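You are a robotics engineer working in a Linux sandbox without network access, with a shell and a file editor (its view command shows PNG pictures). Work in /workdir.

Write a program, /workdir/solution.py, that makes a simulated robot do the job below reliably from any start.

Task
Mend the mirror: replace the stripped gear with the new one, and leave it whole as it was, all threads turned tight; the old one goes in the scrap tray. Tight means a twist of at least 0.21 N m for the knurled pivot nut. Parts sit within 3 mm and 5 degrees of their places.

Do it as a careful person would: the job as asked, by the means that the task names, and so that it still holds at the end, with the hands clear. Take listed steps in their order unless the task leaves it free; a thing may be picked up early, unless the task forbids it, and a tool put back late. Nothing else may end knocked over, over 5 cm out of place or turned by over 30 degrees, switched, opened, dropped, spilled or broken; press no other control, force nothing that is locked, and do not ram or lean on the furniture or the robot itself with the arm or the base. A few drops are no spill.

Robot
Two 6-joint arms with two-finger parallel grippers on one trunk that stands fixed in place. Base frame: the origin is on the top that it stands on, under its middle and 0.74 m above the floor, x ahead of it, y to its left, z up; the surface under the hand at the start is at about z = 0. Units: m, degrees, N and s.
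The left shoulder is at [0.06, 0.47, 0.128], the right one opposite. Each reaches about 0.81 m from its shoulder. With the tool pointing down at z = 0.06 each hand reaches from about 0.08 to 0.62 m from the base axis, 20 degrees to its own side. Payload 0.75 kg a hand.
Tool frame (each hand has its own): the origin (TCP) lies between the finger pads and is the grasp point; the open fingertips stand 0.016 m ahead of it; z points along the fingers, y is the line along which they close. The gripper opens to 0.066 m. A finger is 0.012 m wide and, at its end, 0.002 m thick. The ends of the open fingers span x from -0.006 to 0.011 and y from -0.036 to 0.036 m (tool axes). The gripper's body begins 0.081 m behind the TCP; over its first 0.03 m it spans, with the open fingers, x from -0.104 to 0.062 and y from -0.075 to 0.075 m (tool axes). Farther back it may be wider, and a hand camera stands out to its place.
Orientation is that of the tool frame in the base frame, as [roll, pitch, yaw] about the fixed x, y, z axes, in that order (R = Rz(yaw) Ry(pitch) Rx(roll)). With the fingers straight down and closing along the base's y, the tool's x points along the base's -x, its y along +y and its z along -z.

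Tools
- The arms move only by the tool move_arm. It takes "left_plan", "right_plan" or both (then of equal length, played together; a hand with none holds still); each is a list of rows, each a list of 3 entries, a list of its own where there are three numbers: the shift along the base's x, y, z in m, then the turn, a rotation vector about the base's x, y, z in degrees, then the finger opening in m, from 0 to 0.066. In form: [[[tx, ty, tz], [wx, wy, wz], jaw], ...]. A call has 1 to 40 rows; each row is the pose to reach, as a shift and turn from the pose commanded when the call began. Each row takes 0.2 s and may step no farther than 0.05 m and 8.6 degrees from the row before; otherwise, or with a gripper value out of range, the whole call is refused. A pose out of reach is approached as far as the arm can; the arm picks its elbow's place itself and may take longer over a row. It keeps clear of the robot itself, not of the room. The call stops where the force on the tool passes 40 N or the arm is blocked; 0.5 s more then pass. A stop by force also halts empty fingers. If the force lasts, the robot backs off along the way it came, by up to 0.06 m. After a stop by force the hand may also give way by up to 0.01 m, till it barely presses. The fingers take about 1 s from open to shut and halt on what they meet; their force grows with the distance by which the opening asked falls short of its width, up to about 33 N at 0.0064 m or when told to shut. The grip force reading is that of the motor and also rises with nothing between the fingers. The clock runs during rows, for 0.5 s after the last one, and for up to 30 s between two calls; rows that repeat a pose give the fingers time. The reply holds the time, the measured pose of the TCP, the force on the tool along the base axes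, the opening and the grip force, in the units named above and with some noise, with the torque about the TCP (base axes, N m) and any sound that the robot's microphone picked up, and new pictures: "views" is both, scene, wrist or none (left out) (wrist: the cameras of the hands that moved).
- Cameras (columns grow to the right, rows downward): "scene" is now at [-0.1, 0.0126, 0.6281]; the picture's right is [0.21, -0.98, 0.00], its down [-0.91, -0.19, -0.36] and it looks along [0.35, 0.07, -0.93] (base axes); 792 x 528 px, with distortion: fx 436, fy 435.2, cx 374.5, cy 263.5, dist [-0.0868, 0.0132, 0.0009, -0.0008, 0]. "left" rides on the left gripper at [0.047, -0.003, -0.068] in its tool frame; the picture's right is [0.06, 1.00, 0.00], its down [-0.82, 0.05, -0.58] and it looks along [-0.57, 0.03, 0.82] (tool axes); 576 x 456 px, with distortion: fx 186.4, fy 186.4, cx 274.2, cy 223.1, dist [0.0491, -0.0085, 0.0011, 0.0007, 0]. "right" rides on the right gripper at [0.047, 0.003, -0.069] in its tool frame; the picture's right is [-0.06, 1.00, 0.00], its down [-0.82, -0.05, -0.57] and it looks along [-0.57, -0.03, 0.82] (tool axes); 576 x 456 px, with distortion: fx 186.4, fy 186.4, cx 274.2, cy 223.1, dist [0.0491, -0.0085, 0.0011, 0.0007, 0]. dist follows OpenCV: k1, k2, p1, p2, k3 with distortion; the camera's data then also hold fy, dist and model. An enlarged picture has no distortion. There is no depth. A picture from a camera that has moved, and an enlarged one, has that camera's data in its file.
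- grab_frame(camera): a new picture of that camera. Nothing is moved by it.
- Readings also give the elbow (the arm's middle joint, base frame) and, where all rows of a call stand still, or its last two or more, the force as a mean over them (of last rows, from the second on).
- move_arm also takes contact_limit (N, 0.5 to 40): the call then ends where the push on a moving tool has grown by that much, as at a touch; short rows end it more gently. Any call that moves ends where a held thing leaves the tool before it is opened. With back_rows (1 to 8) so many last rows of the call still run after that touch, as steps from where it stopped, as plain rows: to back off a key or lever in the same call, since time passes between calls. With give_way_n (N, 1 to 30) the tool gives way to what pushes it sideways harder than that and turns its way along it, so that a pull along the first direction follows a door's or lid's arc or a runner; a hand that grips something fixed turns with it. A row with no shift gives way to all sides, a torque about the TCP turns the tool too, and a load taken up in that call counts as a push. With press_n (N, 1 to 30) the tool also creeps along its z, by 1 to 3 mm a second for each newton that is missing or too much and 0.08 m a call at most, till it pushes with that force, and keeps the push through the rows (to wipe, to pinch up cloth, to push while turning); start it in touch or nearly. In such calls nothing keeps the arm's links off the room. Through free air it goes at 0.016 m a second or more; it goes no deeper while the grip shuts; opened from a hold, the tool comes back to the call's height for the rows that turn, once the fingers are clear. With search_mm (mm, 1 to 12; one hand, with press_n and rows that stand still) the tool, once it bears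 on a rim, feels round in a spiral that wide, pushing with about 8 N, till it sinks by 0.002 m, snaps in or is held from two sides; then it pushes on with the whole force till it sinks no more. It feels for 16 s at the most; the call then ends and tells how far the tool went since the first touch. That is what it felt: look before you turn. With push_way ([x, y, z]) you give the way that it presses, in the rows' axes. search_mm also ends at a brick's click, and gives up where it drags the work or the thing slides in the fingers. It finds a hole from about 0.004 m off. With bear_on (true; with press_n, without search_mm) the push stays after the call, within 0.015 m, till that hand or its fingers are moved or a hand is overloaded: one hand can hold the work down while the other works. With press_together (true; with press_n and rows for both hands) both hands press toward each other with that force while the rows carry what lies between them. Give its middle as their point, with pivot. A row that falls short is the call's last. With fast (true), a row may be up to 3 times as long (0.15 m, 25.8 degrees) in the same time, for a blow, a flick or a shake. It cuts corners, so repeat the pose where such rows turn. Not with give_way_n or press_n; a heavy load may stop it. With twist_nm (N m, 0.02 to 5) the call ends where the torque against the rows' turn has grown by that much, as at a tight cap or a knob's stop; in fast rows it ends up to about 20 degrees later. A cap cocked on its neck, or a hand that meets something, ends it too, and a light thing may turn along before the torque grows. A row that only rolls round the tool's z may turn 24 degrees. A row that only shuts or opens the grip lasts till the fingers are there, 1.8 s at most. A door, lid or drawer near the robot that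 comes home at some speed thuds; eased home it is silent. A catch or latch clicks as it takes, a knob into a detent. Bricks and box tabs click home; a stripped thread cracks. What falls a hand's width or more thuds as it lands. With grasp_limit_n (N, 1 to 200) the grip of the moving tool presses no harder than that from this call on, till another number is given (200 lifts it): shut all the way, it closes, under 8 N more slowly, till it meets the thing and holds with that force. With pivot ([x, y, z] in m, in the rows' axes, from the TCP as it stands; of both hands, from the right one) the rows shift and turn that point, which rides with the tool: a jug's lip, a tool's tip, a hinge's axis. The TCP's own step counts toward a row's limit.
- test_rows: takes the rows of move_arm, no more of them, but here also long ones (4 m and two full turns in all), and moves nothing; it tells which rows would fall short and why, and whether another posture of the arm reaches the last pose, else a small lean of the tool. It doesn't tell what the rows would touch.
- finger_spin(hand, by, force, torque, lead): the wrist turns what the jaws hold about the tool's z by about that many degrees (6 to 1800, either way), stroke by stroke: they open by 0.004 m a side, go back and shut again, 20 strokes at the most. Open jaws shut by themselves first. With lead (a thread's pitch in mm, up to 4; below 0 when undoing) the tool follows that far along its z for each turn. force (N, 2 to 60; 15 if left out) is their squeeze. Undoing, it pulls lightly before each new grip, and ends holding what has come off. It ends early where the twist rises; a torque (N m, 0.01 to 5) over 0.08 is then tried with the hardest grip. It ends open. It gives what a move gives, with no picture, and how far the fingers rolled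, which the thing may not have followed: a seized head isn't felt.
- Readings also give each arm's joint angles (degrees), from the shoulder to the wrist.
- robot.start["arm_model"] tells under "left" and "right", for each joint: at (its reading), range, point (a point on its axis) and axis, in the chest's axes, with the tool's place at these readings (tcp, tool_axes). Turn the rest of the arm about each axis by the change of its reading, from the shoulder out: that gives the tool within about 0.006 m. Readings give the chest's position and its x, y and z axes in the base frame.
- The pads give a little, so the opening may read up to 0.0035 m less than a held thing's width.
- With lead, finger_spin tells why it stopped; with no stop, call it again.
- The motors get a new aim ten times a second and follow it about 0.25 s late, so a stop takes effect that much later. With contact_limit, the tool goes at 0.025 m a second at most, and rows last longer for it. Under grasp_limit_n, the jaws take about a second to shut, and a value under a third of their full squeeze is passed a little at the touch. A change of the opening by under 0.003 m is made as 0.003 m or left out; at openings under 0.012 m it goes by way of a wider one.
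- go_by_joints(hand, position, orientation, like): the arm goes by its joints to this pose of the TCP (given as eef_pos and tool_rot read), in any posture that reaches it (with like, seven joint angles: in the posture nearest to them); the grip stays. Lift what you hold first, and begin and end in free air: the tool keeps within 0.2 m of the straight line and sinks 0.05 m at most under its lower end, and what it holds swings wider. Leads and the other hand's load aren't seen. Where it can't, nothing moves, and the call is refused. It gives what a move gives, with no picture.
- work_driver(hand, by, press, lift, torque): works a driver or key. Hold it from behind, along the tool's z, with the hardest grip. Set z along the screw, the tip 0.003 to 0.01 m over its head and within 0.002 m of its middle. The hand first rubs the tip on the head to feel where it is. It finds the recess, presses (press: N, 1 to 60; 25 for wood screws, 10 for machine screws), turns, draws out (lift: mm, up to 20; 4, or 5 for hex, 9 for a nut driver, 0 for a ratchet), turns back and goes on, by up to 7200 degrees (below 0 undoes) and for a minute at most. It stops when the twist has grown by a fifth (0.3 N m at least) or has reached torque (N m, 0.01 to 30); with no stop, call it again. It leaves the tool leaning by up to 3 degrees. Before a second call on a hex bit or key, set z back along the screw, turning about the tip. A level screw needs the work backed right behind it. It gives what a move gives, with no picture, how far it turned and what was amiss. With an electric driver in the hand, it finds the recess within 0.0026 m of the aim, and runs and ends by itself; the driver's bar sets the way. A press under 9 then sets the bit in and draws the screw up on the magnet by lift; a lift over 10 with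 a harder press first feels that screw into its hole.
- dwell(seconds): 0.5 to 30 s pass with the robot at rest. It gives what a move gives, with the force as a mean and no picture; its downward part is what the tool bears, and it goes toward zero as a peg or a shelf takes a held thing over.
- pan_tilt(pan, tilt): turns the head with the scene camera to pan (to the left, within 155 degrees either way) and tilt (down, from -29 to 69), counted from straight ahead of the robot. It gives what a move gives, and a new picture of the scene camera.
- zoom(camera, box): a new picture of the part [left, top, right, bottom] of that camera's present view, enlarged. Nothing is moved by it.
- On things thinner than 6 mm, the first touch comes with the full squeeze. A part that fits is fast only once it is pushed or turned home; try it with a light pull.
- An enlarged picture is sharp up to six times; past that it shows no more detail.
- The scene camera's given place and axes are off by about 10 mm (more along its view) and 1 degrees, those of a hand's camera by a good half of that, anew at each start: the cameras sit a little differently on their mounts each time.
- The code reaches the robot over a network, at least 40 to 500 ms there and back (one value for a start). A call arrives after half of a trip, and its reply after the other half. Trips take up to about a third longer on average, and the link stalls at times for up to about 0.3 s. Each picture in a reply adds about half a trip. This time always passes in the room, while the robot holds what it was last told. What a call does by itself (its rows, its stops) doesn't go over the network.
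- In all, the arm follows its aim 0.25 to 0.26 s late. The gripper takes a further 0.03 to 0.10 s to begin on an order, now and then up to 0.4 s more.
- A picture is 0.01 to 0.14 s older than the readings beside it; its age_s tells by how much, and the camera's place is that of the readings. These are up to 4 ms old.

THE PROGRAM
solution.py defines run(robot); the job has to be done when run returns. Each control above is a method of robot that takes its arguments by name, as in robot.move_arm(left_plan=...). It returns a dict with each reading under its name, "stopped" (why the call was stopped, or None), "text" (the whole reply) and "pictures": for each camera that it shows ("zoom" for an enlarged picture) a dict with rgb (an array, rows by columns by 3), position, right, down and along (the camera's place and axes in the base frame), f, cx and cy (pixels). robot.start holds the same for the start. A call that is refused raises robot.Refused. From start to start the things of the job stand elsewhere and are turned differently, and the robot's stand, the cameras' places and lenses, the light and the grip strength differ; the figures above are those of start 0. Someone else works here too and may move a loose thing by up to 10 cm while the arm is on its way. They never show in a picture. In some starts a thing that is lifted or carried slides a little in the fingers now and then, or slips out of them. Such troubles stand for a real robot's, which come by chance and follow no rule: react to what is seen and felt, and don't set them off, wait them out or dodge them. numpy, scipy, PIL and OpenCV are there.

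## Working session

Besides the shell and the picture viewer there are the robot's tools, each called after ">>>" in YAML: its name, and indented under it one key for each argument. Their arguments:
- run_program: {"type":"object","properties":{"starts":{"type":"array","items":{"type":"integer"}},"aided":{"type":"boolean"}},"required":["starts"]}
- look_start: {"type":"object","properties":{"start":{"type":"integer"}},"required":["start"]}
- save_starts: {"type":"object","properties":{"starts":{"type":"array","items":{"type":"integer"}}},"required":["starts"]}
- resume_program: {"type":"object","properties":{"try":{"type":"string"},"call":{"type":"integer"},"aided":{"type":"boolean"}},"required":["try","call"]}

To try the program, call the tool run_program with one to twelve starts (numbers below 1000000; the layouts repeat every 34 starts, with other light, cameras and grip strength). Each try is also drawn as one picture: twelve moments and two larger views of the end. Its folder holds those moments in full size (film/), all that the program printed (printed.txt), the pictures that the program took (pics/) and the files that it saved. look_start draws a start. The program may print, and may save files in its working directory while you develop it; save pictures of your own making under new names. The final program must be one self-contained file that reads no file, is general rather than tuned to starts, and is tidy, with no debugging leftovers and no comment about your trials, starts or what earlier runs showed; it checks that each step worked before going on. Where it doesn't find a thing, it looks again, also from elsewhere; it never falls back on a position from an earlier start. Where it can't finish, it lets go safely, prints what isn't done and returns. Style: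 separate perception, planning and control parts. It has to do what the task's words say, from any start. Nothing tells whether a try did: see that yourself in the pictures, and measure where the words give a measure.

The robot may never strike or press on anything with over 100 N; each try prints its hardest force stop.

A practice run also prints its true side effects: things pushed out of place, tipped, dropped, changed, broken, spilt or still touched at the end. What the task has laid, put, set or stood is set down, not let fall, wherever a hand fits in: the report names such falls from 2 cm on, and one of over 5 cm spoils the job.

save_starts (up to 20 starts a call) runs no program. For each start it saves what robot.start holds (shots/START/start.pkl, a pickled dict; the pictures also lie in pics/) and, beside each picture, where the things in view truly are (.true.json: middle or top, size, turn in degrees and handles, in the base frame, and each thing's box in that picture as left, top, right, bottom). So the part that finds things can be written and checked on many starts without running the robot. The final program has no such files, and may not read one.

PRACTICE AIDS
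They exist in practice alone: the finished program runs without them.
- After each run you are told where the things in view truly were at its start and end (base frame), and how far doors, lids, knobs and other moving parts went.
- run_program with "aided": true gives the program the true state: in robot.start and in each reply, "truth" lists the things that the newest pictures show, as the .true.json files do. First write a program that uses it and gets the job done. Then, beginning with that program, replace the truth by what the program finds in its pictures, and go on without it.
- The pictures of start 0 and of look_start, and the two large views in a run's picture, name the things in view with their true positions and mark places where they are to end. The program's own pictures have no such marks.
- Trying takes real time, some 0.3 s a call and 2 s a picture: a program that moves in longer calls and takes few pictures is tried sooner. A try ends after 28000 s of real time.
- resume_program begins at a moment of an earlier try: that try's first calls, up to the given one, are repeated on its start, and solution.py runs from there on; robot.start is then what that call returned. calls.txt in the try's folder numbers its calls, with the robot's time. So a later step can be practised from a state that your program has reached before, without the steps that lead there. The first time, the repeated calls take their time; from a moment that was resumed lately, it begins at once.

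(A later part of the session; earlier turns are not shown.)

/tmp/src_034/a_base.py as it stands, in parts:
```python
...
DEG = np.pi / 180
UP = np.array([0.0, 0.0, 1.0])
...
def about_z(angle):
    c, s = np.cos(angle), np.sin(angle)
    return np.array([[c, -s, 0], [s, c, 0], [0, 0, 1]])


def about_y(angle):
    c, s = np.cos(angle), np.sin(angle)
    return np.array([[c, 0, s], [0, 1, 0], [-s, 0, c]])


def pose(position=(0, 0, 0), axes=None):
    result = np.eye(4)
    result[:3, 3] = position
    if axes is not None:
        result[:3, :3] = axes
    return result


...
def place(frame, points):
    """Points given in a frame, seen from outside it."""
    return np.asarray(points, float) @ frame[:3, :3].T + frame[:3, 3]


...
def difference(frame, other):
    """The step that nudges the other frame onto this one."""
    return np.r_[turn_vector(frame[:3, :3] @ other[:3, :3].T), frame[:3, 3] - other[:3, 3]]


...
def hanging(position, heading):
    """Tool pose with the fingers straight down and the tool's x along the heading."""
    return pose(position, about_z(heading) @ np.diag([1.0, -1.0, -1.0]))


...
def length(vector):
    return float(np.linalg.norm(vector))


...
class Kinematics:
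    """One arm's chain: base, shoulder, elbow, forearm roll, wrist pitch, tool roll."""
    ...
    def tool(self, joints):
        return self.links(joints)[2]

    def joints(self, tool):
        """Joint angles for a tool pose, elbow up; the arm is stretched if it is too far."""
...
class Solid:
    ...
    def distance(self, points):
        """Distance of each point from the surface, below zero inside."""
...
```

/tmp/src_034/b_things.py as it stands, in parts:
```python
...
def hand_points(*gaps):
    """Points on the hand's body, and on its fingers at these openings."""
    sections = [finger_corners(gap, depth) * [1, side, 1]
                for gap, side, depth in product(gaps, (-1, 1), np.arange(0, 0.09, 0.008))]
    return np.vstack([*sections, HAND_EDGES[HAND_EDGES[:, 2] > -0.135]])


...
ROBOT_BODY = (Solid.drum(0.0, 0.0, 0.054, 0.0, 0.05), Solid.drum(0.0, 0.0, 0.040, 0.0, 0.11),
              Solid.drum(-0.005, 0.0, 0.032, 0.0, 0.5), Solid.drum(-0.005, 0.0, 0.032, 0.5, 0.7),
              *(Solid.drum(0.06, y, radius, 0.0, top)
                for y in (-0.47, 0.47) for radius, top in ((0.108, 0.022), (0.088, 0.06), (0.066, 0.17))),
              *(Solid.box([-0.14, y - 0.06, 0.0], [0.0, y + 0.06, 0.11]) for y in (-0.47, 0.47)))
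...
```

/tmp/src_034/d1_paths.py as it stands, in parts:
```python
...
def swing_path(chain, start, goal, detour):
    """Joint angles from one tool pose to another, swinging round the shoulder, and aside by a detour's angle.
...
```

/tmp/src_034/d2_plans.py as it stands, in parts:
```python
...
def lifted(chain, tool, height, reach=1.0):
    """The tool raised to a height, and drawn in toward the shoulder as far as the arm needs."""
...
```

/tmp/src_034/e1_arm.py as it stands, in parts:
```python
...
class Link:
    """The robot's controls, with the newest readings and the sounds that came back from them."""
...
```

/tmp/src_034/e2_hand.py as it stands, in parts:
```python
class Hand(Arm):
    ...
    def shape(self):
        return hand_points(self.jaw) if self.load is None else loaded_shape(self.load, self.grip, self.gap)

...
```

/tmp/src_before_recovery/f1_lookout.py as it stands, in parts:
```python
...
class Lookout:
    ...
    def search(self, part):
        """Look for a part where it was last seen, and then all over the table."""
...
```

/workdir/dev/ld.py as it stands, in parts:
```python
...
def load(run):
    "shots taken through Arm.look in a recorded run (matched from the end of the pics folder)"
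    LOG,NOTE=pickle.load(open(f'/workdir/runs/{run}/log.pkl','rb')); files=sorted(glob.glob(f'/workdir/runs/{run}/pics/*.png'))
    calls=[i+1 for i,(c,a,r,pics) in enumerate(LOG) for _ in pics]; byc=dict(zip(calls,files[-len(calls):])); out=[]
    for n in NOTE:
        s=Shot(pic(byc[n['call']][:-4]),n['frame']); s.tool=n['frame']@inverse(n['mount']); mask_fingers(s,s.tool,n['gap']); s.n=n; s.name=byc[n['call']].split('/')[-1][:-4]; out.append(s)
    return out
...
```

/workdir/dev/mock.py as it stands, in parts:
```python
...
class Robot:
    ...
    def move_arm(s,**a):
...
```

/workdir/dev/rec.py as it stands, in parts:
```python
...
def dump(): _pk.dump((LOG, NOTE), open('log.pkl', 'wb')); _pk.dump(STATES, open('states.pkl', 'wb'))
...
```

```bash
cd /workdir && sed -n 86,110p runs/034_start29/notes.txt | cut -c1-220; cat > /tmp/t20.py <<'E'
import sys; sys.path.insert(0,'/workdir/dev')
from ld import *
run=sys.argv[1]; a,b=map(int,sys.argv[2].split('-'))
LOG,NOTE=pickle.load(open(f'/workdir/runs/{run}/log.pkl','rb'))
for i,(c,ar,r,p) in enumerate(LOG):
    n=i+1
    if a<=n<=b:
        extra={k:v for k,v in r.items() if 'hand' in k or 'short' in k or k=='stopped' and v}
        h='left' if 'left_plan' in ar or ar.get('hand')=='left' or ar.get('camera')=='left' else 'right'
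        print(n,c,h,len(ar.get(h+'_plan',[])),r.get(h+'_eef_pos'),r.get(h+'_tool_rot'),r.get(h+'_joint angles'),str(extra)[:420])
E
python /tmp/t20.py 034_start29 176-200
```

```text
[173] feel 25.5000 1.0000 13.6000
[173] rest stripped gear 0.0025
== put on the new gear call 176 t 268.8
[179] find new gear 0.83/144 [0.  0.  0.3] deg [ 9.2  7.3 -0.5] mm
[180] SHORT move_arm row 5 (row 5: the arm would meet the robot's body; short by 0.009 m and 0.0 degrees)
[180] TROUBLE the left hand is held up on its way to a part
[185] find new gear 0.73/144 [ 0.  -0.  14.9] deg [ 0.2 -0.2  0.2] mm
[186] SHORT move_arm row 3 (row 3: the arm would meet the robot's body; short by 0.01 m and 0.0 degrees)
[186] TROUBLE the left hand is held up on its way to a part
[189] SHORT test_rows row 24, 25, 26, 27, 28, 29, 30, 31, 32, 33, 34, 35, 36, 37, 38, 39, 40 (row 24: the arm would meet the robot's
[190] SHORT test_rows row 40 (row 40: the arm would meet the robot's body; short by 0.004 m and 0.0 degrees; no clear posture reache
[190] TROUBLE no hand can get at the new gear
[195] search new gear 0.86/144 [ 0.  -0.   2.1] deg [-0.2 -0.4 -3. ] mm [0.041  0.3395 0.    ]
[196] SHORT test_rows row 38, 39, 40 (row 38: the arm would meet the robot's body; short by 0.005 m and 0.0 degrees; no clear postur
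[197] SHORT test_rows row 38, 39, 40 (row 38: the arm would meet the robot's body; short by 0.005 m and 0.0 degrees; no clear postur
[198] SHORT test_rows row 31, 32, 33, 34, 35, 36, 37, 38, 39, 40 (row 31: the arm would meet the robot's body; short by 0.004 m and 
[199] SHORT test_rows row 31, 32, 33, 34, 35, 36, 37, 38, 39, 40 (row 31: the arm would meet the robot's body; short by 0.004 m and 
[199] TROUBLE no hand can get at the new gear
[204] search new gear 0.89/144 [-0.  -0.   2.1] deg [-0.1 -0.3 -4. ] mm [0.0412 0.3393 0.    ]
[205] SHORT test_rows row 38, 39, 40 (row 38: the arm would meet the robot's body; short by 0.004 m and 0.0 degrees; no clear postur
[206] SHORT test_rows row 38, 39, 40 (row 38: the arm would meet the robot's body; short by 0.004 m and 0.0 degrees; no clear postur
[207] SHORT test_rows row 31, 32, 33, 34, 35, 36, 37, 38, 39, 40 (row 31: the arm would meet the robot's body; short by 0.004 m and 
[208] SHORT test_rows row 31, 32, 33, 34, 35, 36, 37, 38, 39, 40 (row 31: the arm would meet the robot's body; short by 0.004 m and 
[208] TROUBLE no hand can get at the new gear
[213] search new gear 0.87/144 [-0.   0.   2.1] deg [ 0.  -0.5 -2.9] mm [0.041  0.3396 0.    ]
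176 move_arm left 7 [-0.0028, 0.1641, 0.047] [-179.2, -1.0, 44.7] [101.5, 3.0, 0.0, 123.4, 0.1, 55.0, -33.9] {}
177 test_rows left 40 None None None {}
178 move_arm left 12 [0.0297, 0.3305, 0.1078] [-179.3, -8.9, 61.7] [104.3, -31.4, 0.0, 142.9, -1.5, 77.4, -13.6] {}
179 zoom left 0 None None None {}
180 move_arm left 8 [0.0379, 0.3371, 0.0535] [-179.1, -9.1, 61.7] [101.9, -26.3, 0.0, 151.4, -1.9, 63.9, -15.3] {'left hand out of reach, approached as far as the arm can': "row 5 (row 5: the arm would meet the robot's body; short by 0.009 m and 0.0 degrees)"}
181 go_by_joints left 0 [0.0378, 0.3376, 0.0531] [-179.1, -9.2, 61.8] [102.0, -26.2, 0.0, 151.5, -1.9, 63.9, -15.2] {}
182 move_arm left 10 [0.0372, 0.3368, 0.118] [-179.3, -8.7, 62.0] [102.2, -34.3, 0.0, 142.6, -1.7, 80.4, -15.4] {}
183 test_rows left 40 None None None {}
184 move_arm left 7 [0.0378, 0.3361, 0.1068] [-179.3, -17.3, 61.3] [104.5, -26.1, 0.0, 141.0, -3.5, 82.1, -13.1] {}
185 zoom left 0 None None None {}
186 move_arm left 8 [0.0385, 0.3367, 0.083] [-179.2, -17.3, 61.6] [104.2, -23.5, 0.0, 144.2, -3.5, 76.4, -12.7] {'left hand out of reach, approached as far as the arm can': "row 3 (row 3: the arm would meet the robot's body; short by 0.01 m and 0.0 degrees)"}
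187 go_by_joints left 0 [0.0382, 0.3366, 0.0827] [-179.3, -17.4, 61.8] [104.3, -23.4, 0.0, 144.2, -3.5, 76.3, -12.6] {}
188 move_arm left 8 [0.0381, 0.3357, 0.1181] [-179.4, -16.9, 62.0] [104.3, -27.4, 0.0, 139.5, -3.4, 84.6, -12.8] {}
189 test_rows left 40 None None None {'left hand would fall short': "row 24, 25, 26, 27, 28, 29, 30, 31, 32, 33, 34, 35, 36, 37, 38, 39, 40 (row 24: the arm would meet the robot's body; short by 0.011 m and 0.0 degrees; another posture of the arm reaches the last pose)"}
190 test_rows left 40 None None None {'left hand would fall short': "row 40 (row 40: the arm would meet the robot's body; short by 0.004 m and 0.0 degrees; no clear posture reaches the last pose from here; it does with the tool turned by [7.0, 13.0, 2.0] degrees about the base axes)"}
191 go_by_joints left 0 [0.0381, 0.3357, 0.1182] [-179.4, -16.9, 62.0] [104.3, -27.4, 0.0, 139.5, -3.4, 84.6, -12.8] {}
192 move_arm left 3 [0.0381, 0.3357, 0.1182] [-179.4, -16.9, 62.0] [104.3, -27.4, 0.0, 139.5, -3.4, 84.6, -12.8] {}
193 move_arm left 10 [0.04, 0.3396, 0.2569] [-179.3, -1.1, 61.8] [98.3, -41.9, 0.0, 119.3, 0.3, 104.0, -19.9] {}
194 grab_frame left 0 None None None {}
195 zoom left 0 None None None {}
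196 test_rows left 40 None None None {'left hand would fall short': "row 38, 39, 40 (row 38: the arm would meet the robot's body; short by 0.005 m and 0.0 degrees; no clear posture reaches the last pose from here; it does with the tool turned by [7.0, 13.0, 2.0] degrees about the base axes)"}
197 test_rows left 40 None None None {'left hand would fall short': "row 38, 39, 40 (row 38: the arm would meet the robot's body; short by 0.005 m and 0.0 degrees; no clear posture reaches the last pose from here; it does with the tool turned by [7.0, 13.0, 2.0] degrees about the base axes)"}
198 test_rows left 40 None None None {'left hand would fall short': "row 31, 32, 33, 34, 35, 36, 37, 38, 39, 40 (row 31: the arm would meet the robot's body; short by 0.004 m and 0.0 degrees; no clear posture reaches the last pose from here; it does with the tool turned by [9.0, 9.0, 8.0] degrees about the base axes)"}
199 test_rows left 40 None None None {'left hand would fall short': "row 31, 32, 33, 34, 35, 36, 37, 38, 39, 40 (row 31: the arm would meet the robot's body; short by 0.004 m and 0.0 degrees; no clear posture reaches the last pose from here; it does with the tool turned by [9.0, 9.0, 8.0] degrees about the base axes)"}
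200 go_by_joints left 0 [0.0403, 0.3394, 0.2569] [-179.3, -1.1, 61.8] [98.1, -42.0, 0.0, 119.3, 0.3, 103.9, -20.0] {}
```

View /workdir/runs/034_start29/film.png

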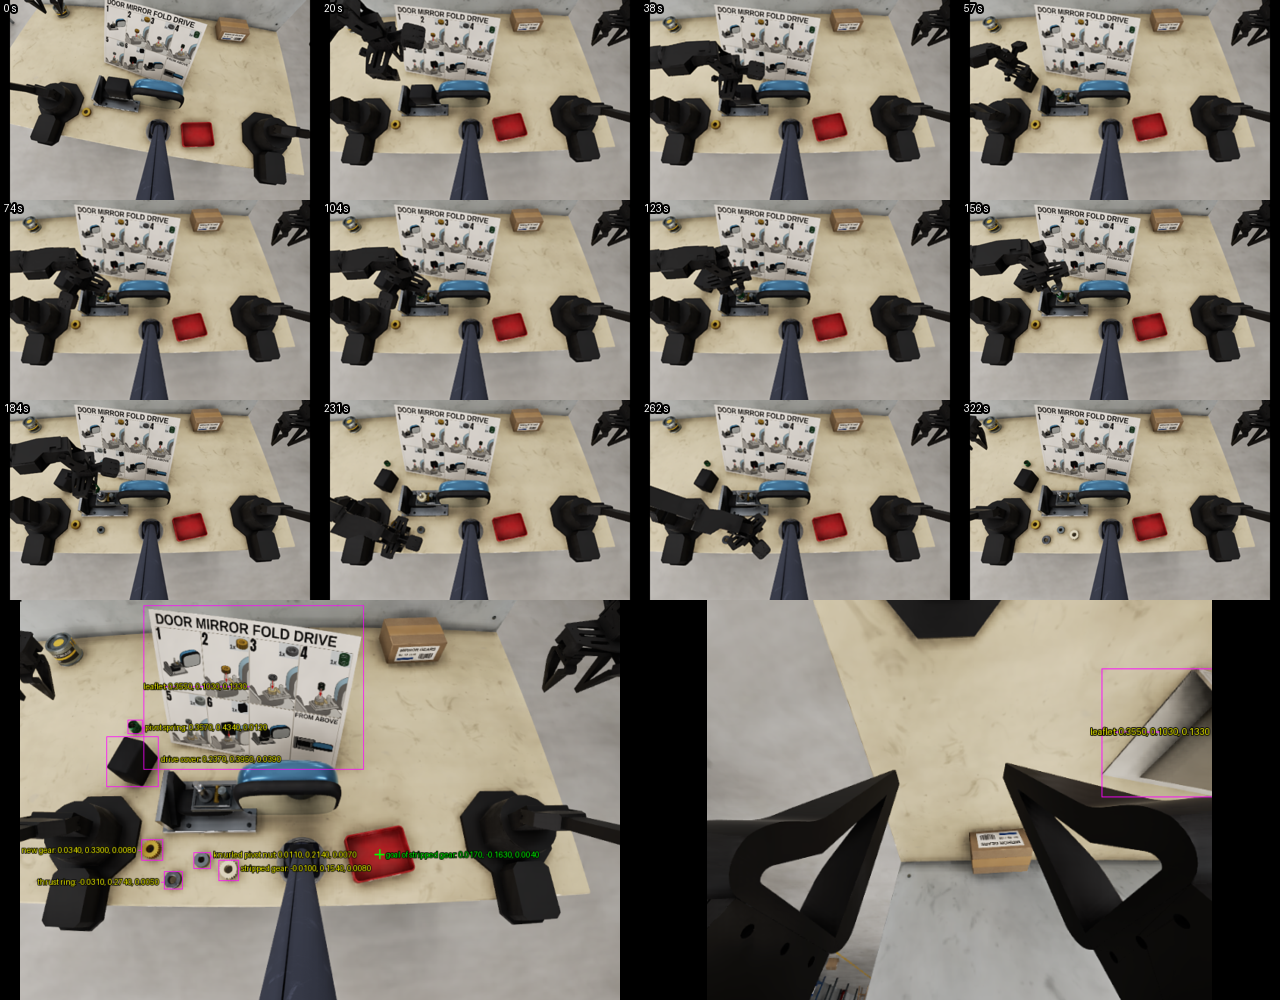

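```bash
cd /workdir && cat > /tmp/t21.py <<'E'
import sys; sys.path.insert(0,'/workdir/dev')
from ld import *
run=sys.argv[1]
LOG,NOTE=pickle.load(open(f'/workdir/runs/{run}/log.pkl','rb'))
for n in map(int,sys.argv[2:]):
    c,ar,r,p=LOG[n-1]
    h='left' if 'left_plan' in ar else 'right'
    print(n,c,{k:v for k,v in ar.items() if 'plan' not in k})
    rows=ar[h+'_plan']
    for k,row in enumerate(rows):
        if len(rows)<15 or k%4==3: print('  ',k+1,(np.array(row[0])*1e3).round(1),np.round(row[1],1),row[2])
    print(r.get('text','')[:900])
E
python /tmp/t21.py 034_start29 183 184 186; cat dev/rec.py; cat dev/state.py
```

```text
183 test_rows {}
   4 [-0.3  0.1  9.7] [-0.3  0.   0. ] 0.057999999999999996
   8 [-0.1 -0.2  9.8] [ 3.4 -1.9 -0.1] 0.057999999999999996
   12 [ 0.1 -0.5  9.9] [ 7.  -3.8 -0.2] 0.057999999999999996
   16 [ 0.1 -0.5 -3.8] [ 7.  -3.8 -0.2] 0.057999999999999996
   20 [  0.2  -0.5 -10.7] [ 7.  -3.8 -0.2] 0.057999999999999996
   24 [  0.2  -0.4 -29.5] [ 7.  -3.8 -0.2] 0.057999999999999996
   28 [  0.3  -0.3 -48.3] [ 7.  -3.9 -0.1] 0.057999999999999996
   32 [  0.3  -0.3 -67.1] [ 7.  -3.9 -0.1] 0.057999999999999996
   36 [  0.4  -0.2 -85.9] [ 7.  -3.9 -0.1] 0.057999999999999996
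   40 [   0.5   -0.2 -104.8] [ 7.  -3.9 -0. ] 0.057999999999999996

184 move_arm {}
   1 [-0.6 -1.1 11.2] [-1.1  0.2  0.1] 0.057999999999999996
   2 [-0.3 -1.4 10.1] [ 2.5 -1.5 -0.1] 0.057999999999999996
   3 [-0.1 -1.8 10.2] [ 6.7 -3.8 -0.3] 0.057999999999999996
   4 [ 0.7  0.9 -6. ] [ 7.7 -4.2 -0.3] 0.057999999999999996
   5 [  0.8   1.1 -13.7] [ 7.7 -4.2 -0.3] 0.057999999999999996
   6 [  0.8   1.1 -13.7] [ 7.7 -4.2 -0.3] 0.057999999999999996
   7 [  0.2  -0.5 -10.7] [ 7.  -3.8 -0.2] 0.057999999999999996

186 move_arm {}
   1 [ 0.5  1.5 -8.3] [ 0.9 -0.3 -0.2] 0.057999999999999996
   2 [  0.9   1.7 -19.4] [ 0.8 -0.3  0.2] 0.057999999999999996
   3 [  1.1   2.1 -36.3] [ 0.7 -0.3  0.3] 0.057999999999999996
   4 [  1.8   2.3 -53.2] [ 0.7 -0.4  0.4] 0.057999999999999996
   5 [  1.9   2.5 -64.2] [ 0.6 -0.3  0.5] 0.057999999999999996
   6 [  2.    2.7 -69.3] [ 0.6 -0.3  0.5] 0.057999999999999996
   7 [  2.    2.7 -69.3] [ 0.6 -0.3  0.5] 0.057999999999999996
   8 [  0.5   0.1 -66.6] [-0.1  0.   0.4] 0.057999999999999996



# ---------------- dev recording ----------------
import pickle as _pk, base64 as _b64
np.set_printoptions(precision=4, suppress=True, linewidth=200)
LOG = []; NOTE = []; STATES = {}; TAG = ['']; BASE = [0]
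_call = Link.call
def _logged(self, control, **a):
    r = _call(self, control, **a)
    LOG.append((control, a, {k: v for k, v in r.items() if k not in ('pictures', 'text')}, list(r.get('pictures', {}) or {})))
    for k in r:
        if 'out of reach' in k or 'fall short' in k: note('SHORT', control, str(r[k])[:110])
    if r.get('stopped'): note('STOP', str(r['stopped'])[:150])
    if r.get('heard'): note('SOUND', r['heard'])
    return r
Link.call = _logged
_look = Arm.look
def _looked(self, *a, **k):
    s = _look(self, *a, **k); s.call = len(LOG)
    NOTE.append(dict(call=len(LOG), arm=self.name, frame=s.frame.copy(), mount=self.mount.copy(), given=self.given_mount.copy(), gap=self.gap, offsets=self.offsets.copy(), tag=TAG[0], truth=self.link.readings.get('truth'),
        load=self.load and self.load.name, grip=None if self.load is None else self.grip.copy(), mirror=self.bench.mirror, mounted=[p.name for p in self.bench.mounted], lying={p.name: f for p, f in self.bench.lying.items()}))
    return s
Arm.look = _looked
def dump(): _pk.dump((LOG, NOTE), open('log.pkl', 'wb')); _pk.dump(STATES, open('states.pkl', 'wb'))
def fmt(d): return '%s deg %s mm' % (np.degrees(d[:3]).round(1), (d[3:] * 1e3).round(1))
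def truth(link, name):
    for r in [link.robot.start] + [l[2] for l in LOG][::-1][:0]:
        pass
    for r in [l[2] for l in LOG][::-1] + [link.robot.start]:
        for t in r.get('truth') or []:
            if t['name'].endswith(name): return t
FULL = []
def note(*a, quiet=False):
    out = []; a = list(a)
    while a:
        x = a.pop(0)
        if isinstance(x, Fit): out.append('%.2f/%d' % (x.support, x.seen)); out.append(fmt(difference(x.frame, a.pop(0))) if a else '')
        elif isinstance(x, np.ndarray) and x.shape == (6,): out.append(fmt(x))
        elif isinstance(x, float): out.append('%.4f' % x)
        else: out.append(str(x))
    line = '[%d] ' % (len(LOG) + BASE[0]) + ' '.join(out); FULL.append(line)
    if out[0] == 'TROUBLE': print(TAG[0], line)
_PARTS = {p.name: p for p in (OLD_GEAR, NEW_GEAR, RING, SPRING, NUT, COVER)}
_KEYS = ('aim', 'jaw', 'offsets', 'sag', 'mount', 'grip', 'anchored', 'resting', 'calibrated')
def mark(job, tag, index=0):
    b = job.bench; TAG[0] = tag; FULL.append('== %s call %d t %s' % (tag, len(LOG) + BASE[0], job.link.readings['clock']))
    if job.fitter is None: return
    STATES[len(LOG) + BASE[0]] = _pk.dumps(dict(index=index, fitter=job.fitter.hand.name, mirror=b.mirror, tray=b.tray, clutter=[(s.frame, s.half, s.round, s.bevel) for s in b.clutter], table=b.table.astype(np.int8),
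        mounted=[p.name for p in b.mounted], lying={p.name: f for p, f in b.lying.items()},
        hands=[dict({k: getattr(h, k) for k in _KEYS}, load=h.load and h.load.name) for h in job.hands]))
def restore(job, call, text):
    d = _pk.loads(_b64.b64decode(text)); b = job.bench; BASE[0] = call
    b.mirror, b.tray, b.clutter, b.table = d['mirror'], d['tray'], [Solid(*s) for s in d['clutter']], d['table'].astype(int)
    b.mounted = [_PARTS[n] for n in d['mounted']]; b.lying = {_PARTS[n]: f for n, f in d['lying'].items()}
    for h, s in zip(job.hands, d['hands']):
        h.__dict__.update(s); h.load = s['load'] and _PARTS[s['load']]
        if h.name == d['fitter']: job.fitter = Fitter(h, b, job.lookout)
    return d['index']
def run(robot):
    job = Repair(robot)
    try:
        if 'RESUME' in globals():
            index = restore(job, *RESUME); steps = list(job.steps()); job.steps = lambda: steps[index:globals().get('UNTIL')]
        job.carry_out()
    finally:
        dump(); open('notes.txt', 'w').write('\n'.join(FULL) + '\n')
import sys,pickle,base64
run,call=sys.argv[1],int(sys.argv[2]); S=pickle.load(open(f'/workdir/runs/{run}/states.pkl','rb'))
open('/workdir/dev/st.py','w').write('RESUME = (%d, %r)\n'%(call,base64.b64encode(S[call]).decode()))
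```

```bash
cd /workdir && cp solution.py /tmp/solution_034.py && cat > solution.py <<'E'
import numpy as np
K='left hand would fall short'
def run(robot):
    def t(tag, rows):
        r = robot.test_rows(left_plan=rows)
        print(tag, str(r.get(K))[-230:] if K in r else 'ok')
    j=0.058
    rows=[[[.0005,.0015,-.0083],[.9,-.3,-.2],j],[[.0009,.0017,-.0194],[.8,-.3,.2],j],[[.0011,.0021,-.0363],[.7,-.3,.3],j],[[.0018,.0023,-.0532],[.7,-.4,.4],j],[[.0019,.0025,-.0642],[.6,-.3,.5],j]]
    t('same', rows)
    for dy in (0,.002,.004,.008):
        for n in (1,3,6,12,24,40):
            t(('dy',dy,'n',n), [[[0,dy*min(1,4*k/n),-.094*k/n],[0,0,0],j] for k in range(1,n+1)])
    for jaw in (0.0,0.03,0.066):
        t(('jaw',jaw), [[[0,.004,-.094*k/24],[0,0,0],jaw] for k in range(1,25)])
    r=robot.move_arm(left_plan=[[[0,0,-.003*k],[0,0,0],j] for k in range(1,24)], views='both')
    print(r['text'][:900])
E
```

```text
(no output)
```

>>> resume_program:
  try: "034_start29"
  call: 185

```text
start 29: the program ran to its end; ended at 288 s after 29 calls; force stops 0; side effects: none; picture: runs/035_start29/film.png
truly, at the start (base frame, m): new gear middle [0.034, 0.33, 0.008], turned 11.0 degrees; drive cover middle [0.135, 0.185, 0.101], turned -90.0 degrees; scrap top [0.017, -0.163, 0.004], turned -80.0 degrees; leaflet middle [0.355, 0.103, 0.133], turned -103.0 degrees
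truly, at the end (base frame, m): new gear middle [0.034, 0.33, 0.008], turned 11.0 degrees; thrust ring middle [-0.031, 0.274, 0.005], turned -106.0 degrees; pivot spring middle [0.357, 0.434, 0.012], turned 59.0 degrees; knurled pivot nut middle [0.011, 0.214, 0.007], turned 155.0 degrees; drive cover middle [0.237, 0.395, 0.039], turned -17.0 degrees; stripped gear middle [-0.01, 0.154, 0.008], turned -136.0 degrees; scrap top [0.017, -0.163, 0.004], turned -80.0 degrees; leaflet middle [0.355, 0.103, 0.133], turned -103.0 degrees
e arm would meet the robot's body; short by 0.008 m and 0.0 degrees; no clear posture reaches the last pose from here; it does with the tool turned by [14.0, 4.0, 3.0] degrees about the base axes)
('dy', 0.008, 'n', 12)  6, 7, 8, 9, 10, 11, 12 (row 2: the arm would meet the robot's body; short by 0.008 m and 0.0 degrees; no clear posture reaches the last pose from here; it does with the tool turned by [14.0, 4.0, 3.0] degrees about the base axes)
('dy', 0.008, 'n', 24)  19, 20, 21, 22, 23, 24 (row 3: the arm would meet the robot's body; short by 0.004 m and 0.0 degrees; no clear posture reaches the last pose from here; it does with the tool turned by [14.0, 4.0, 3.0] degrees about the base axes)
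('dy', 0.008, 'n', 40)  35, 36, 37, 38, 39, 40 (row 5: the arm would meet the robot's body; short by 0.004 m and 0.0 degrees; no clear posture reaches the last pose from here; it does with the tool turned by [14.0, 4.0, 3.0] degrees about the base axes)
('jaw', 0.0)  19, 20, 21, 22, 23, 24 (row 3: the arm would meet the robot's body; short by 0.005 m and 0.0 degrees; no clear posture reaches the last pose from here; it does with the tool turned by [7.0, 13.0, 4.0] degrees about the base axes)
('jaw', 0.03)  19, 20, 21, 22, 23, 24 (row 3: the arm would meet the robot's body; short by 0.005 m and 0.0 degrees; no clear posture reaches the last pose from here; it does with the tool turned by [7.0, 13.0, 4.0] degrees about the base axes)
('jaw', 0.066)  19, 20, 21, 22, 23, 24 (row 3: the arm would meet the robot's body; short by 0.005 m and 0.0 degrees; no clear posture reaches the last pose from here; it does with the tool turned by [7.0, 13.0, 4.0] degrees about the base axes)
clock: 287.6
left_eef_pos: [0.0369, 0.3342, 0.0405]
left_tool_rot: [-179.2, -16.3, 61.5]
left_contact_force: [0.2, -1.0, 4.8]
left_ft_torque: [0.29, -0.05, 0.06]
left_finger_gap: 0.0582
left_gripper_force: 0.1
left_joint angles: [104.3, -17.1, 0.0, 148.9, -3.6, 64.3, -12.2]
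left_elbow: [0.068, 0.5002, 0.432]
right_eef_pos: [0.2599, -0.4701, 0.2693]
right_tool_rot: [-179.8, 0.2, -180.0]
right_contact_force: [-0.3, 0.4, -0.7]
right_ft_torque: [0.03, 0.03, 0.02]
right_finger_gap: 0.066
right_gripper_force: 0.0
right_joint angles: [0.2, -29.7, 0.0, 109.9, -0.2, 99.6, 0.1]
right_elbow: [-0.0369, -0.4701, 0.4181]
left joints allow a turn about the tool's z of: [0.0, -50.0]
chest position: [0.0001, -0.0, 0.128]
chest axes: [[1.0, 0.0, 0.0], [0.0, 1.0, 0.0], [0.0, 0.0, 1.0]]
head pan, tilt: [0.0, 68.8]
```

```bash
cd /workdir && cp /tmp/solution_034.py solution.py; head -32 runs/035_start29/printed.txt | sed -E 's/ [0-9, ]+\(row/ (row/' | cut -c1-130; ls runs/035_start29/pics | tail -4
```

```text
same row (row 3: the arm would meet the robot's body; short by 0.011 m and 0.0 degrees; another posture of the arm reaches the las
('dy', 0, 'n', 1) ok
('dy', 0, 'n', 3) ok
('dy', 0, 'n', 6) ok
('dy', 0, 'n', 12) ok
('dy', 0, 'n', 24) ok
('dy', 0, 'n', 40) ok
('dy', 0.002, 'n', 1) ok
('dy', 0.002, 'n', 3) ok
('dy', 0.002, 'n', 6) ok
('dy', 0.002, 'n', 12) ok
('dy', 0.002, 'n', 24) ok
('dy', 0.002, 'n', 40) ok
('dy', 0.004, 'n', 1) row (row 1: the arm would meet the robot's body; short by 0.04 m and 0.0 degrees; no clear posture reaches t
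('dy', 0.004, 'n', 3) row (row 1: the arm would meet the robot's body; short by 0.013 m and 0.0 degrees; no clear posture reaches 
('dy', 0.004, 'n', 6) row (row 2: the arm would meet the robot's body; short by 0.017 m and 0.0 degrees; no clear posture reaches 
('dy', 0.004, 'n', 12) (row 3: the arm would meet the robot's body; short by 0.01 m and 0.0 degrees; no clear posture reaches the 
('dy', 0.004, 'n', 24) (row 5: the arm would meet the robot's body; short by 0.005 m and 0.0 degrees; no clear posture reaches the
('dy', 0.004, 'n', 40) (row 9: the arm would meet the robot's body; short by 0.005 m and 0.0 degrees; no clear posture reaches the
('dy', 0.008, 'n', 1) row (row 1: the arm would meet the robot's body; short by 0.066 m and 0.0 degrees; no clear posture reaches 
('dy', 0.008, 'n', 3) row (row 1: the arm would meet the robot's body; short by 0.023 m and 0.0 degrees; no clear posture reaches 
('dy', 0.008, 'n', 6) row (row 1: the arm would meet the robot's body; short by 0.008 m and 0.0 degrees; no clear posture reaches 
('dy', 0.008, 'n', 12) (row 2: the arm would meet the robot's body; short by 0.008 m and 0.0 degrees; no clear posture reaches the
('dy', 0.008, 'n', 24) (row 3: the arm would meet the robot's body; short by 0.004 m and 0.0 degrees; no clear posture reaches the
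('dy', 0.008, 'n', 40) (row 5: the arm would meet the robot's body; short by 0.004 m and 0.0 degrees; no clear posture reaches the
('jaw', 0.0) (row 3: the arm would meet the robot's body; short by 0.005 m and 0.0 degrees; no clear posture reaches the last pose
('jaw', 0.03) (row 3: the arm would meet the robot's body; short by 0.005 m and 0.0 degrees; no clear posture reaches the last pos
('jaw', 0.066) (row 3: the arm would meet the robot's body; short by 0.005 m and 0.0 degrees; no clear posture reaches the last po
clock: 287.6
left_eef_pos: [0.0369, 0.3342, 0.0405]
left_tool_rot: [-179.2, -16.3, 61.5]
left_contact_force: [0.2, -1.0, 4.8]
247_left.json
247_left.png
247_scene.json
247_scene.png
```

```bash
cd /workdir && cat > /tmp/probe.py <<'E'

import pickle, re
K='left hand would fall short'
def run(robot):
    link=Link(robot); chain=Kinematics(1)
    def rp(r): return pose(np.array(r['left_eef_pos']), Rotation.from_euler('xyz', r['left_tool_rot'], degrees=True).as_matrix())
    aim=hanging([0.20,0.27,0.25],np.pi*0.7)
    robot.go_by_joints(hand='left',position=aim[:3,3].tolist(),orientation=Rotation.from_matrix(aim[:3,:3]).as_euler('xyz',degrees=True).tolist(),like=robot.start['left_joint angles'])
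    out=[]
    def probe(tag, poses):
        first=poses[0]; lead=[chain.tool(j) for j in swing_path(chain,aim,lifted(chain,first,0.25),0)]
        lead=[lead[int(k)] for k in np.linspace(0,len(lead)-1,5)[1:]]
        rows=[[d[3:].tolist(),(d[:3]/DEG).tolist(),0.058] for d in (difference(p,aim) for p in lead+poses)]
        try: r=robot.test_rows(left_plan=rows)
        except robot.Refused as e: out.append((tag,poses,'refused '+str(e))); return
        out.append((tag,poses,r.get(K)))
    for az in (-60,):
      for z in (0.012,0.05,0.09,0.13):
        for rel in range(0,181,30):
          for lean in (0,-16,16,-30,30):
            for sign in ((1,-1) if 0<rel<180 and lean==0 else (1,)):
              d=about_z(az*DEG)@[1,0,0]; h=(az+180+sign*rel)*DEG
              axes=about_z(h)@about_y(lean*DEG)@np.diag([1.,-1,-1])
              probe(('base',az,z,sign*rel,lean),[pose(chain.shoulder*[1,1,0]+r*d+z*UP,axes) for r in np.linspace(0.24,0.065,36)])
    for az in (-100,-125,-150):
      for z in (0.012,0.09):
        for rel in (-90,-45,0,45,90):
          for lean in (0,-24):
              d=about_z(az*DEG)@[1,0,0]; h=(az+180+rel)*DEG
              axes=about_z(h)@about_y(lean*DEG)@np.diag([1.,-1,-1])
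              probe(('base',az,z,rel,lean),[pose(chain.shoulder*[1,1,0]+r*d+z*UP,axes) for r in np.linspace(0.24,0.065,36)])
    for az in (20,55,90,120):
      for z in (0.012,0.10):
        for rel in (-90,-45,0,45,90):
          for lean in (0,-24,24):
              d=about_z(az*DEG)@[1,0,0]; h=(100+rel)*DEG
              axes=about_z(h)@about_y(lean*DEG)@np.diag([1.,-1,-1])
              probe(('mast',az,z,rel,lean),[pose(r*d+z*UP,axes) for r in np.linspace(0.215,0.04,36)])
    pickle.dump(out,open('probe.pkl','wb')); print(len(out))
E
cat src/*.py | grep -vE '^\s*(note|mark)\(' > solution.py; cat /tmp/probe.py >> solution.py; python -c "import solution"
```

```text
(no output)
```

>>> resume_program:
  try: "034_start29"
  call: 1

```text
start 29: the program ran to its end; ended at 28 s after 341 calls; force stops 0; side effects: none; picture: runs/036_start29/film.png
truly, at the start (base frame, m): new gear middle [0.034, 0.33, 0.008], turned 11.0 degrees; drive cover middle [0.135, 0.185, 0.101], turned -90.0 degrees; scrap top [0.017, -0.163, 0.004], turned -80.0 degrees; leaflet middle [0.355, 0.103, 0.133], turned -103.0 degrees
truly, at the end (base frame, m): new gear middle [0.034, 0.33, 0.008], turned 11.0 degrees; drive cover middle [0.135, 0.185, 0.101], turned -90.0 degrees; scrap top [0.017, -0.163, 0.004], turned -80.0 degrees; leaflet middle [0.355, 0.103, 0.133], turned -103.0 degrees
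340
```

```bash
cd /workdir && cp /tmp/solution_034.py solution.py; cat > /tmp/t22.py <<'E'
import sys,re; sys.path.insert(0,'/workdir/dev')
from ld import *
out=pickle.load(open('/workdir/runs/036_start29/probe.pkl','rb'))
chain=Kinematics(1); shape=hand_points(0.058)
def limits():
    for tag,poses,res in out:
        if res is None: yield tag,poses,None,'ok'; continue
        m=re.search(r'\(row (\d+): ([^;]*);',res)
        if not m: yield tag,poses,None,res[:60]; continue
        yield tag,poses,int(m.group(1))-5,m.group(2)
if __name__=='__main__':
  for tag,poses,k,why in limits():
    if k is None or k<1: print(tag,k,why); continue
    p=poses[k]; c=chain.shoulder if tag[0]=='base' else np.zeros(3)
    j=chain.joints(p); tool=chain.tool(j)
    d=[s.distance(place(tool,shape)).min() for s in ROBOT_BODY]
    i=int(np.argmin(d)); pt=shape[ROBOT_BODY[i].distance(place(tool,shape)).argmin()]
    print(tag[0][0],*tag[1:],'r%.0f'%(1e3*length((p[:3,3]-c)[:2])),why[-12:],'room %.0f'%(1e3*min(d)),'s',i,(pt*1e3).round().astype(int).tolist(),'el%.0f'%np.degrees(j[2]))
E
python /tmp/t22.py > /tmp/t22.txt; head -160 /tmp/t22.txt | awk 'NR%1==0' | cut -c1-80 | sed -n 1,80p
```

```text
b -60 0.012 0 0 r160 robot's body room 10 s 8 [66, 0, -56] el157
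b -60 0.012 0 -16 r120 robot's body room 3 s 7 [9, -29, 16] el155
b -60 0.012 0 16 r190 robot's body room 18 s 8 [68, 7, -81] el162
b -60 0.012 0 -30 r110 robot's body room -6 s 7 [10, 30, 8] el149
b -60 0.012 0 30 r200 robot's body room 9 s 7 [66, 0, -56] el169
b -60 0.012 30 0 r160 robot's body room 9 s 8 [66, 24, -56] el157
b -60 0.012 -30 0 r155 robot's body room 8 s 8 [66, -24, -56] el157
b -60 0.012 30 -16 r145 robot's body room 11 s 7 [14, 41, -8] el151
b -60 0.012 30 16 r170 robot's body room 1 s 8 [66, 24, -68] el163
b -60 0.012 30 -30 r135 robot's body room -0 s 7 [9, 31, 16] el146
b -60 0.012 30 30 r195 robot's body room 1 s 8 [68, 34, -96] el166
b -60 0.012 60 0 r170 robot's body room 17 s 7 [15, 45, -16] el155
b -60 0.012 -60 0 r170 robot's body room 17 s 7 [15, -45, -16] el155
b -60 0.012 60 -16 r165 robot's body room 16 s 7 [14, 41, -8] el150
b -60 0.012 60 16 r190 robot's body room 22 s 8 [36, 76, -81] el156
b -60 0.012 60 -30 r160 robot's body room 14 s 7 [14, 41, -8] el146
b -60 0.012 60 30 r195 robot's body room 9 s 8 [36, 76, -81] el157
b -60 0.012 90 0 r170 robot's body room 19 s 7 [-13, 45, -16] el155
b -60 0.012 -90 0 r170 robot's body room 19 s 7 [-13, -45, -16] el155
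b -60 0.012 90 -16 r180 robot's body room 27 s 7 [-16, 48, -24] el152
b -60 0.012 90 16 r165 robot's body room 14 s 7 [15, 45, -16] el155
b -60 0.012 90 -30 r185 robot's body room 30 s 7 [-18, 52, -32] el149
b -60 0.012 90 30 r170 robot's body room 17 s 7 [17, 48, -24] el152
b -60 0.012 120 0 r170 robot's body room 17 s 8 [-27, 63, -56] el155
b -60 0.012 -120 0 r180 robot's body room 26 s 8 [-30, -66, -64] el153
b -60 0.012 120 -16 r185 robot's body room 17 s 8 [-33, 70, -72] el156
b -60 0.012 120 16 r155 robot's body room 8 s 7 [-10, 41, -8] el152
b -60 0.012 120 -30 r205 robot's body room 19 s 8 [-36, 76, -81] el155
b -60 0.012 120 30 r140 robot's body room -3 s 7 [-7, 38, 0] el149
b -60 0.012 150 0 r145 robot's body room -23 s 9 [-106, 34, -125] el159
b -60 0.012 -150 0 r160 robot's body room -10 s 9 [-106, -34, -125] el157
b -60 0.012 150 -16 r225 robot's body room 18 s 8 [-106, 34, -81] el154
b -60 0.012 150 16 r130 robot's body room -21 s 9 [-106, 34, -81] el154
('base', -60, 0.012, 150, -30) 0 the arm would meet the robot's body
b -60 0.012 150 30 r120 robot's body room -7 s 9 [-106, 34, -81] el149
('base', -60, 0.012, 180, 0) -1 joint 6 at its end (1 is at the shoulder)
('base', -60, 0.012, 180, -16) -1 joint 6 at its end (1 is at the shoulder)
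('base', -60, 0.012, 180, 16) -1 joint 6 at its end (1 is at the shoulder)
('base', -60, 0.012, 180, -30) -1 joint 6 at its end (1 is at the shoulder)
('base', -60, 0.012, 180, 30) -1 joint 6 at its end (1 is at the shoulder)
b -60 0.05 0 0 r125 robot's body room -9 s 9 [68, -7, -81] el158
b -60 0.05 0 -16 r120 robot's body room 6 s 9 [66, 0, -56] el151
b -60 0.05 0 16 r140 robot's body room -13 s 9 [68, -34, -125] el164
b -60 0.05 0 -30 r125 robot's body room 19 s 7 [-1, -29, 16] el144
b -60 0.05 0 30 r175 robot's body room -3 s 9 [68, -34, -125] el168
b -60 0.05 30 0 r150 robot's body room 8 s 9 [68, 34, -111] el154
b -60 0.05 -30 0 r140 robot's body room -2 s 9 [68, -34, -111] el156
b -60 0.05 30 -16 r140 robot's body room 17 s 7 [9, 31, 16] el148
b -60 0.05 30 16 r165 robot's body room -1 s 9 [68, 34, -125] el159
b -60 0.05 30 -30 r140 robot's body room 19 s 7 [-1, 31, 16] el142
b -60 0.05 30 30 r180 robot's body room -2 s 9 [36, 76, -125] el164
b -60 0.05 60 0 r165 robot's body room 15 s 9 [36, 76, -111] el152
b -60 0.05 -60 0 r160 robot's body room 10 s 9 [36, -76, -111] el153
b -60 0.05 60 -16 r160 robot's body room 24 s 7 [9, 31, 16] el148
b -60 0.05 60 16 r170 robot's body room 7 s 9 [36, 76, -125] el155
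b -60 0.05 60 -30 r155 robot's body room 22 s 7 [-1, 31, 16] el144
b -60 0.05 60 30 r175 robot's body room 10 s 9 [36, 76, -111] el157
b -60 0.05 90 0 r165 robot's body room 23 s 9 [-7, 76, -81] el152
b -60 0.05 -90 0 r165 robot's body room 23 s 9 [-7, -76, -81] el152
b -60 0.05 90 -16 r165 robot's body room 23 s 9 [22, 76, -81] el151
b -60 0.05 90 16 r160 robot's body room 18 s 9 [-22, 76, -81] el152
b -60 0.05 90 -30 r165 robot's body room 23 s 9 [36, 76, -81] el150
b -60 0.05 90 30 r160 robot's body room 19 s 9 [-36, 76, -81] el150
b -60 0.05 120 0 r160 robot's body room 10 s 9 [-36, 76, -111] el153
b -60 0.05 -120 0 r165 robot's body room 15 s 9 [-36, -76, -111] el152
b -60 0.05 120 -16 r170 robot's body room 7 s 9 [-36, 76, -125] el155
b -60 0.05 120 16 r150 robot's body room 17 s 9 [-36, 76, -81] el149
b -60 0.05 120 -30 r185 robot's body room 18 s 9 [-36, 76, -125] el155
b -60 0.05 120 30 r140 robot's body room 11 s 7 [9, 31, 16] el147
b -60 0.05 150 0 r140 robot's body room -27 s 9 [-106, 34, -81] el156
b -60 0.05 -150 0 r150 robot's body room -19 s 9 [-106, -34, -96] el154
b -60 0.05 150 -16 r155 robot's body room -22 s 9 [-106, 34, -111] el161
b -60 0.05 150 16 r130 robot's body room -13 s 9 [-106, 34, -81] el150
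b -60 0.05 150 -30 r230 robot's body room 18 s 8 [-106, 34, -81] el157
b -60 0.05 150 30 r120 robot's body room 3 s 9 [-106, 20, -81] el146
('base', -60, 0.05, 180, 0) -1 joint 6 at its end (1 is at the shoulder)
('base', -60, 0.05, 180, -16) -1 joint 6 at its end (1 is at the shoulder)
('base', -60, 0.05, 180, 16) -1 joint 6 at its end (1 is at the shoulder)
('base', -60, 0.05, 180, -30) -1 joint 6 at its end (1 is at the shoulder)
('base', -60, 0.05, 180, 30) -1 joint 6 at its end (1 is at the shoulder)
```

```bash
cd /workdir && sed -n 81,400p /tmp/t22.txt | grep -v "joint 6" | grep -E "^b -60 0.(09|13) (0|30|-30|60|90) |^b -1" | sed "s/robot's body //" | cut -c1-70 | paste - - | column -t -s$'\t' | head -70; cat /tmp/t14.py
```

```text
__name__='x'
exec(open('/workdir/dev/mock.py').read())
def dense(gap):
    F=[]
    for side in(-1,1):
        for depth in np.arange(0,.097,.003):
            c=finger_corners(gap,depth); 
            F+= [(c[a]+s*(c[b]-c[a]))*[1,side,1] for a,b in((0,1),(1,3),(3,2),(2,0)) for s in np.arange(0,1,.2)]
    return np.vstack([F,hand_points(gap),grid(np.linspace(-.104,.068,30),np.linspace(-.034,.034,12),[-.081]),grid(np.linspace(-.036,.036,12),np.linspace(-.076,.076,25),[-.081])])
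m=upright([.135,.2,0],-np.pi/2); g=upright([.099,.347,0]) if sys.argv[1]=='28' else upright([.034,.33,0])
b=Bench(); b.mirror=m; b.mounted=[]; b.lying[NEW_GEAR]=g; K=Kinematics(1); sol=b.obstacles(NEW_GEAR)
for name,shape in (('open',hand_points(.058)),('both',np.vstack([hand_points(.058),hand_points(.04)])),('dense both',np.vstack([dense(.058),dense(.04)]))):
  for up in (0,.004):
    tools=[raised(g@tool_on(NEW_GEAR,h*DEG,l*DEG),up) for h in range(-180,180,15) for l in (0,8,-8,15,-15,23,-23,30,-30)]
    C=sorted(rank_tools(K,tools,shape,sol),key=lambda c:-c.room)
    print(name,up,['%.1f t%.0f %s'%(c.room*1e3,np.degrees(tilt_of(c.tool)),np.degrees(K.joints(c.tool))[[3,4,5]].round().tolist()) for c in C[:5]])bash: column: command not found
```

```bash
cd /workdir && grep -E "^m|'mast'" /tmp/t22.txt | sed "s/robot's body //" | cut -c1-62 | paste - - | column -t -s$'\t' | head -62; cat dev/ld.py | head -30
```

```text
"""load src modules into one namespace + dev helpers"""
import glob,json,pickle,sys,time
for _f in sorted(glob.glob('/workdir/src/*.py')): exec(compile(open(_f).read(),_f,'exec'))
np.set_printoptions(precision=4,suppress=True,linewidth=180)
def pic(path):
    j=json.load(open(path+'.json')); j['rgb']=cv2.imread(path+'.png')[:,:,::-1].copy(); return j
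def rpy(v): return Rotation.from_euler('xyz',v,degrees=True).as_matrix()
def canvas(shot,scale=1,gamma=.7):
    im=(255*(shot.rgb/255.)**gamma).astype(np.uint8); im[~shot.free]=im[~shot.free]//2+np.array([60,0,60],np.uint8)
    return cv2.resize(im,None,fx=scale,fy=scale,interpolation=cv2.INTER_CUBIC)
def dots(im,px,scale=1,col=(0,255,0),r=1):
    for p in px:
        if abs(p).max()<5000: cv2.circle(im,tuple(np.round(((p+.5)*scale-.5)*16).astype(int).tolist()),int(16*r),col,-1,cv2.LINE_AA,4)
    return im
def sheet(ims,cols,path='/tmp/m.png',labels=None):
    h=max(i.shape[0] for i in ims); w=max(i.shape[1] for i in ims); rows=-(-len(ims)//cols); S=np.zeros((rows*h,cols*w,3),np.uint8)
    for k,i in enumerate(ims):
        if labels: cv2.putText(i,str(labels[k]),(4,14),cv2.FONT_HERSHEY_SIMPLEX,.45,(0,255,255),1,cv2.LINE_AA)
        S[k//cols*h:k//cols*h+i.shape[0],k%cols*w:k%cols*w+i.shape[1]]=i
    cv2.imwrite(path,S[:,:,::-1])
def fmt(d): return '%s deg %s mm'%(np.degrees(d[:3]).round(2),(d[3:]*1e3).round(1))
def load(run):
    "shots taken through Arm.look in a recorded run (matched from the end of the pics folder)"
    LOG,NOTE=pickle.load(open(f'/workdir/runs/{run}/log.pkl','rb')); files=sorted(glob.glob(f'/workdir/runs/{run}/pics/*.png'))
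    calls=[i+1 for i,(c,a,r,pics) in enumerate(LOG) for _ in pics]; byc=dict(zip(calls,files[-len(calls):])); out=[]
    for n in NOTE:
        s=Shot(pic(byc[n['call']][:-4]),n['frame']); s.tool=n['frame']@inverse(n['mount']); mask_fingers(s,s.tool,n['gap']); s.n=n; s.name=byc[n['call']].split('/')[-1][:-4]; out.append(s)
    return out
def overlay(s,outline_of,frame,scale=1):
    O,px,n=visible_edges(s,outline_of,frame); im=canvas(s,scale)bash: column: command not found
```

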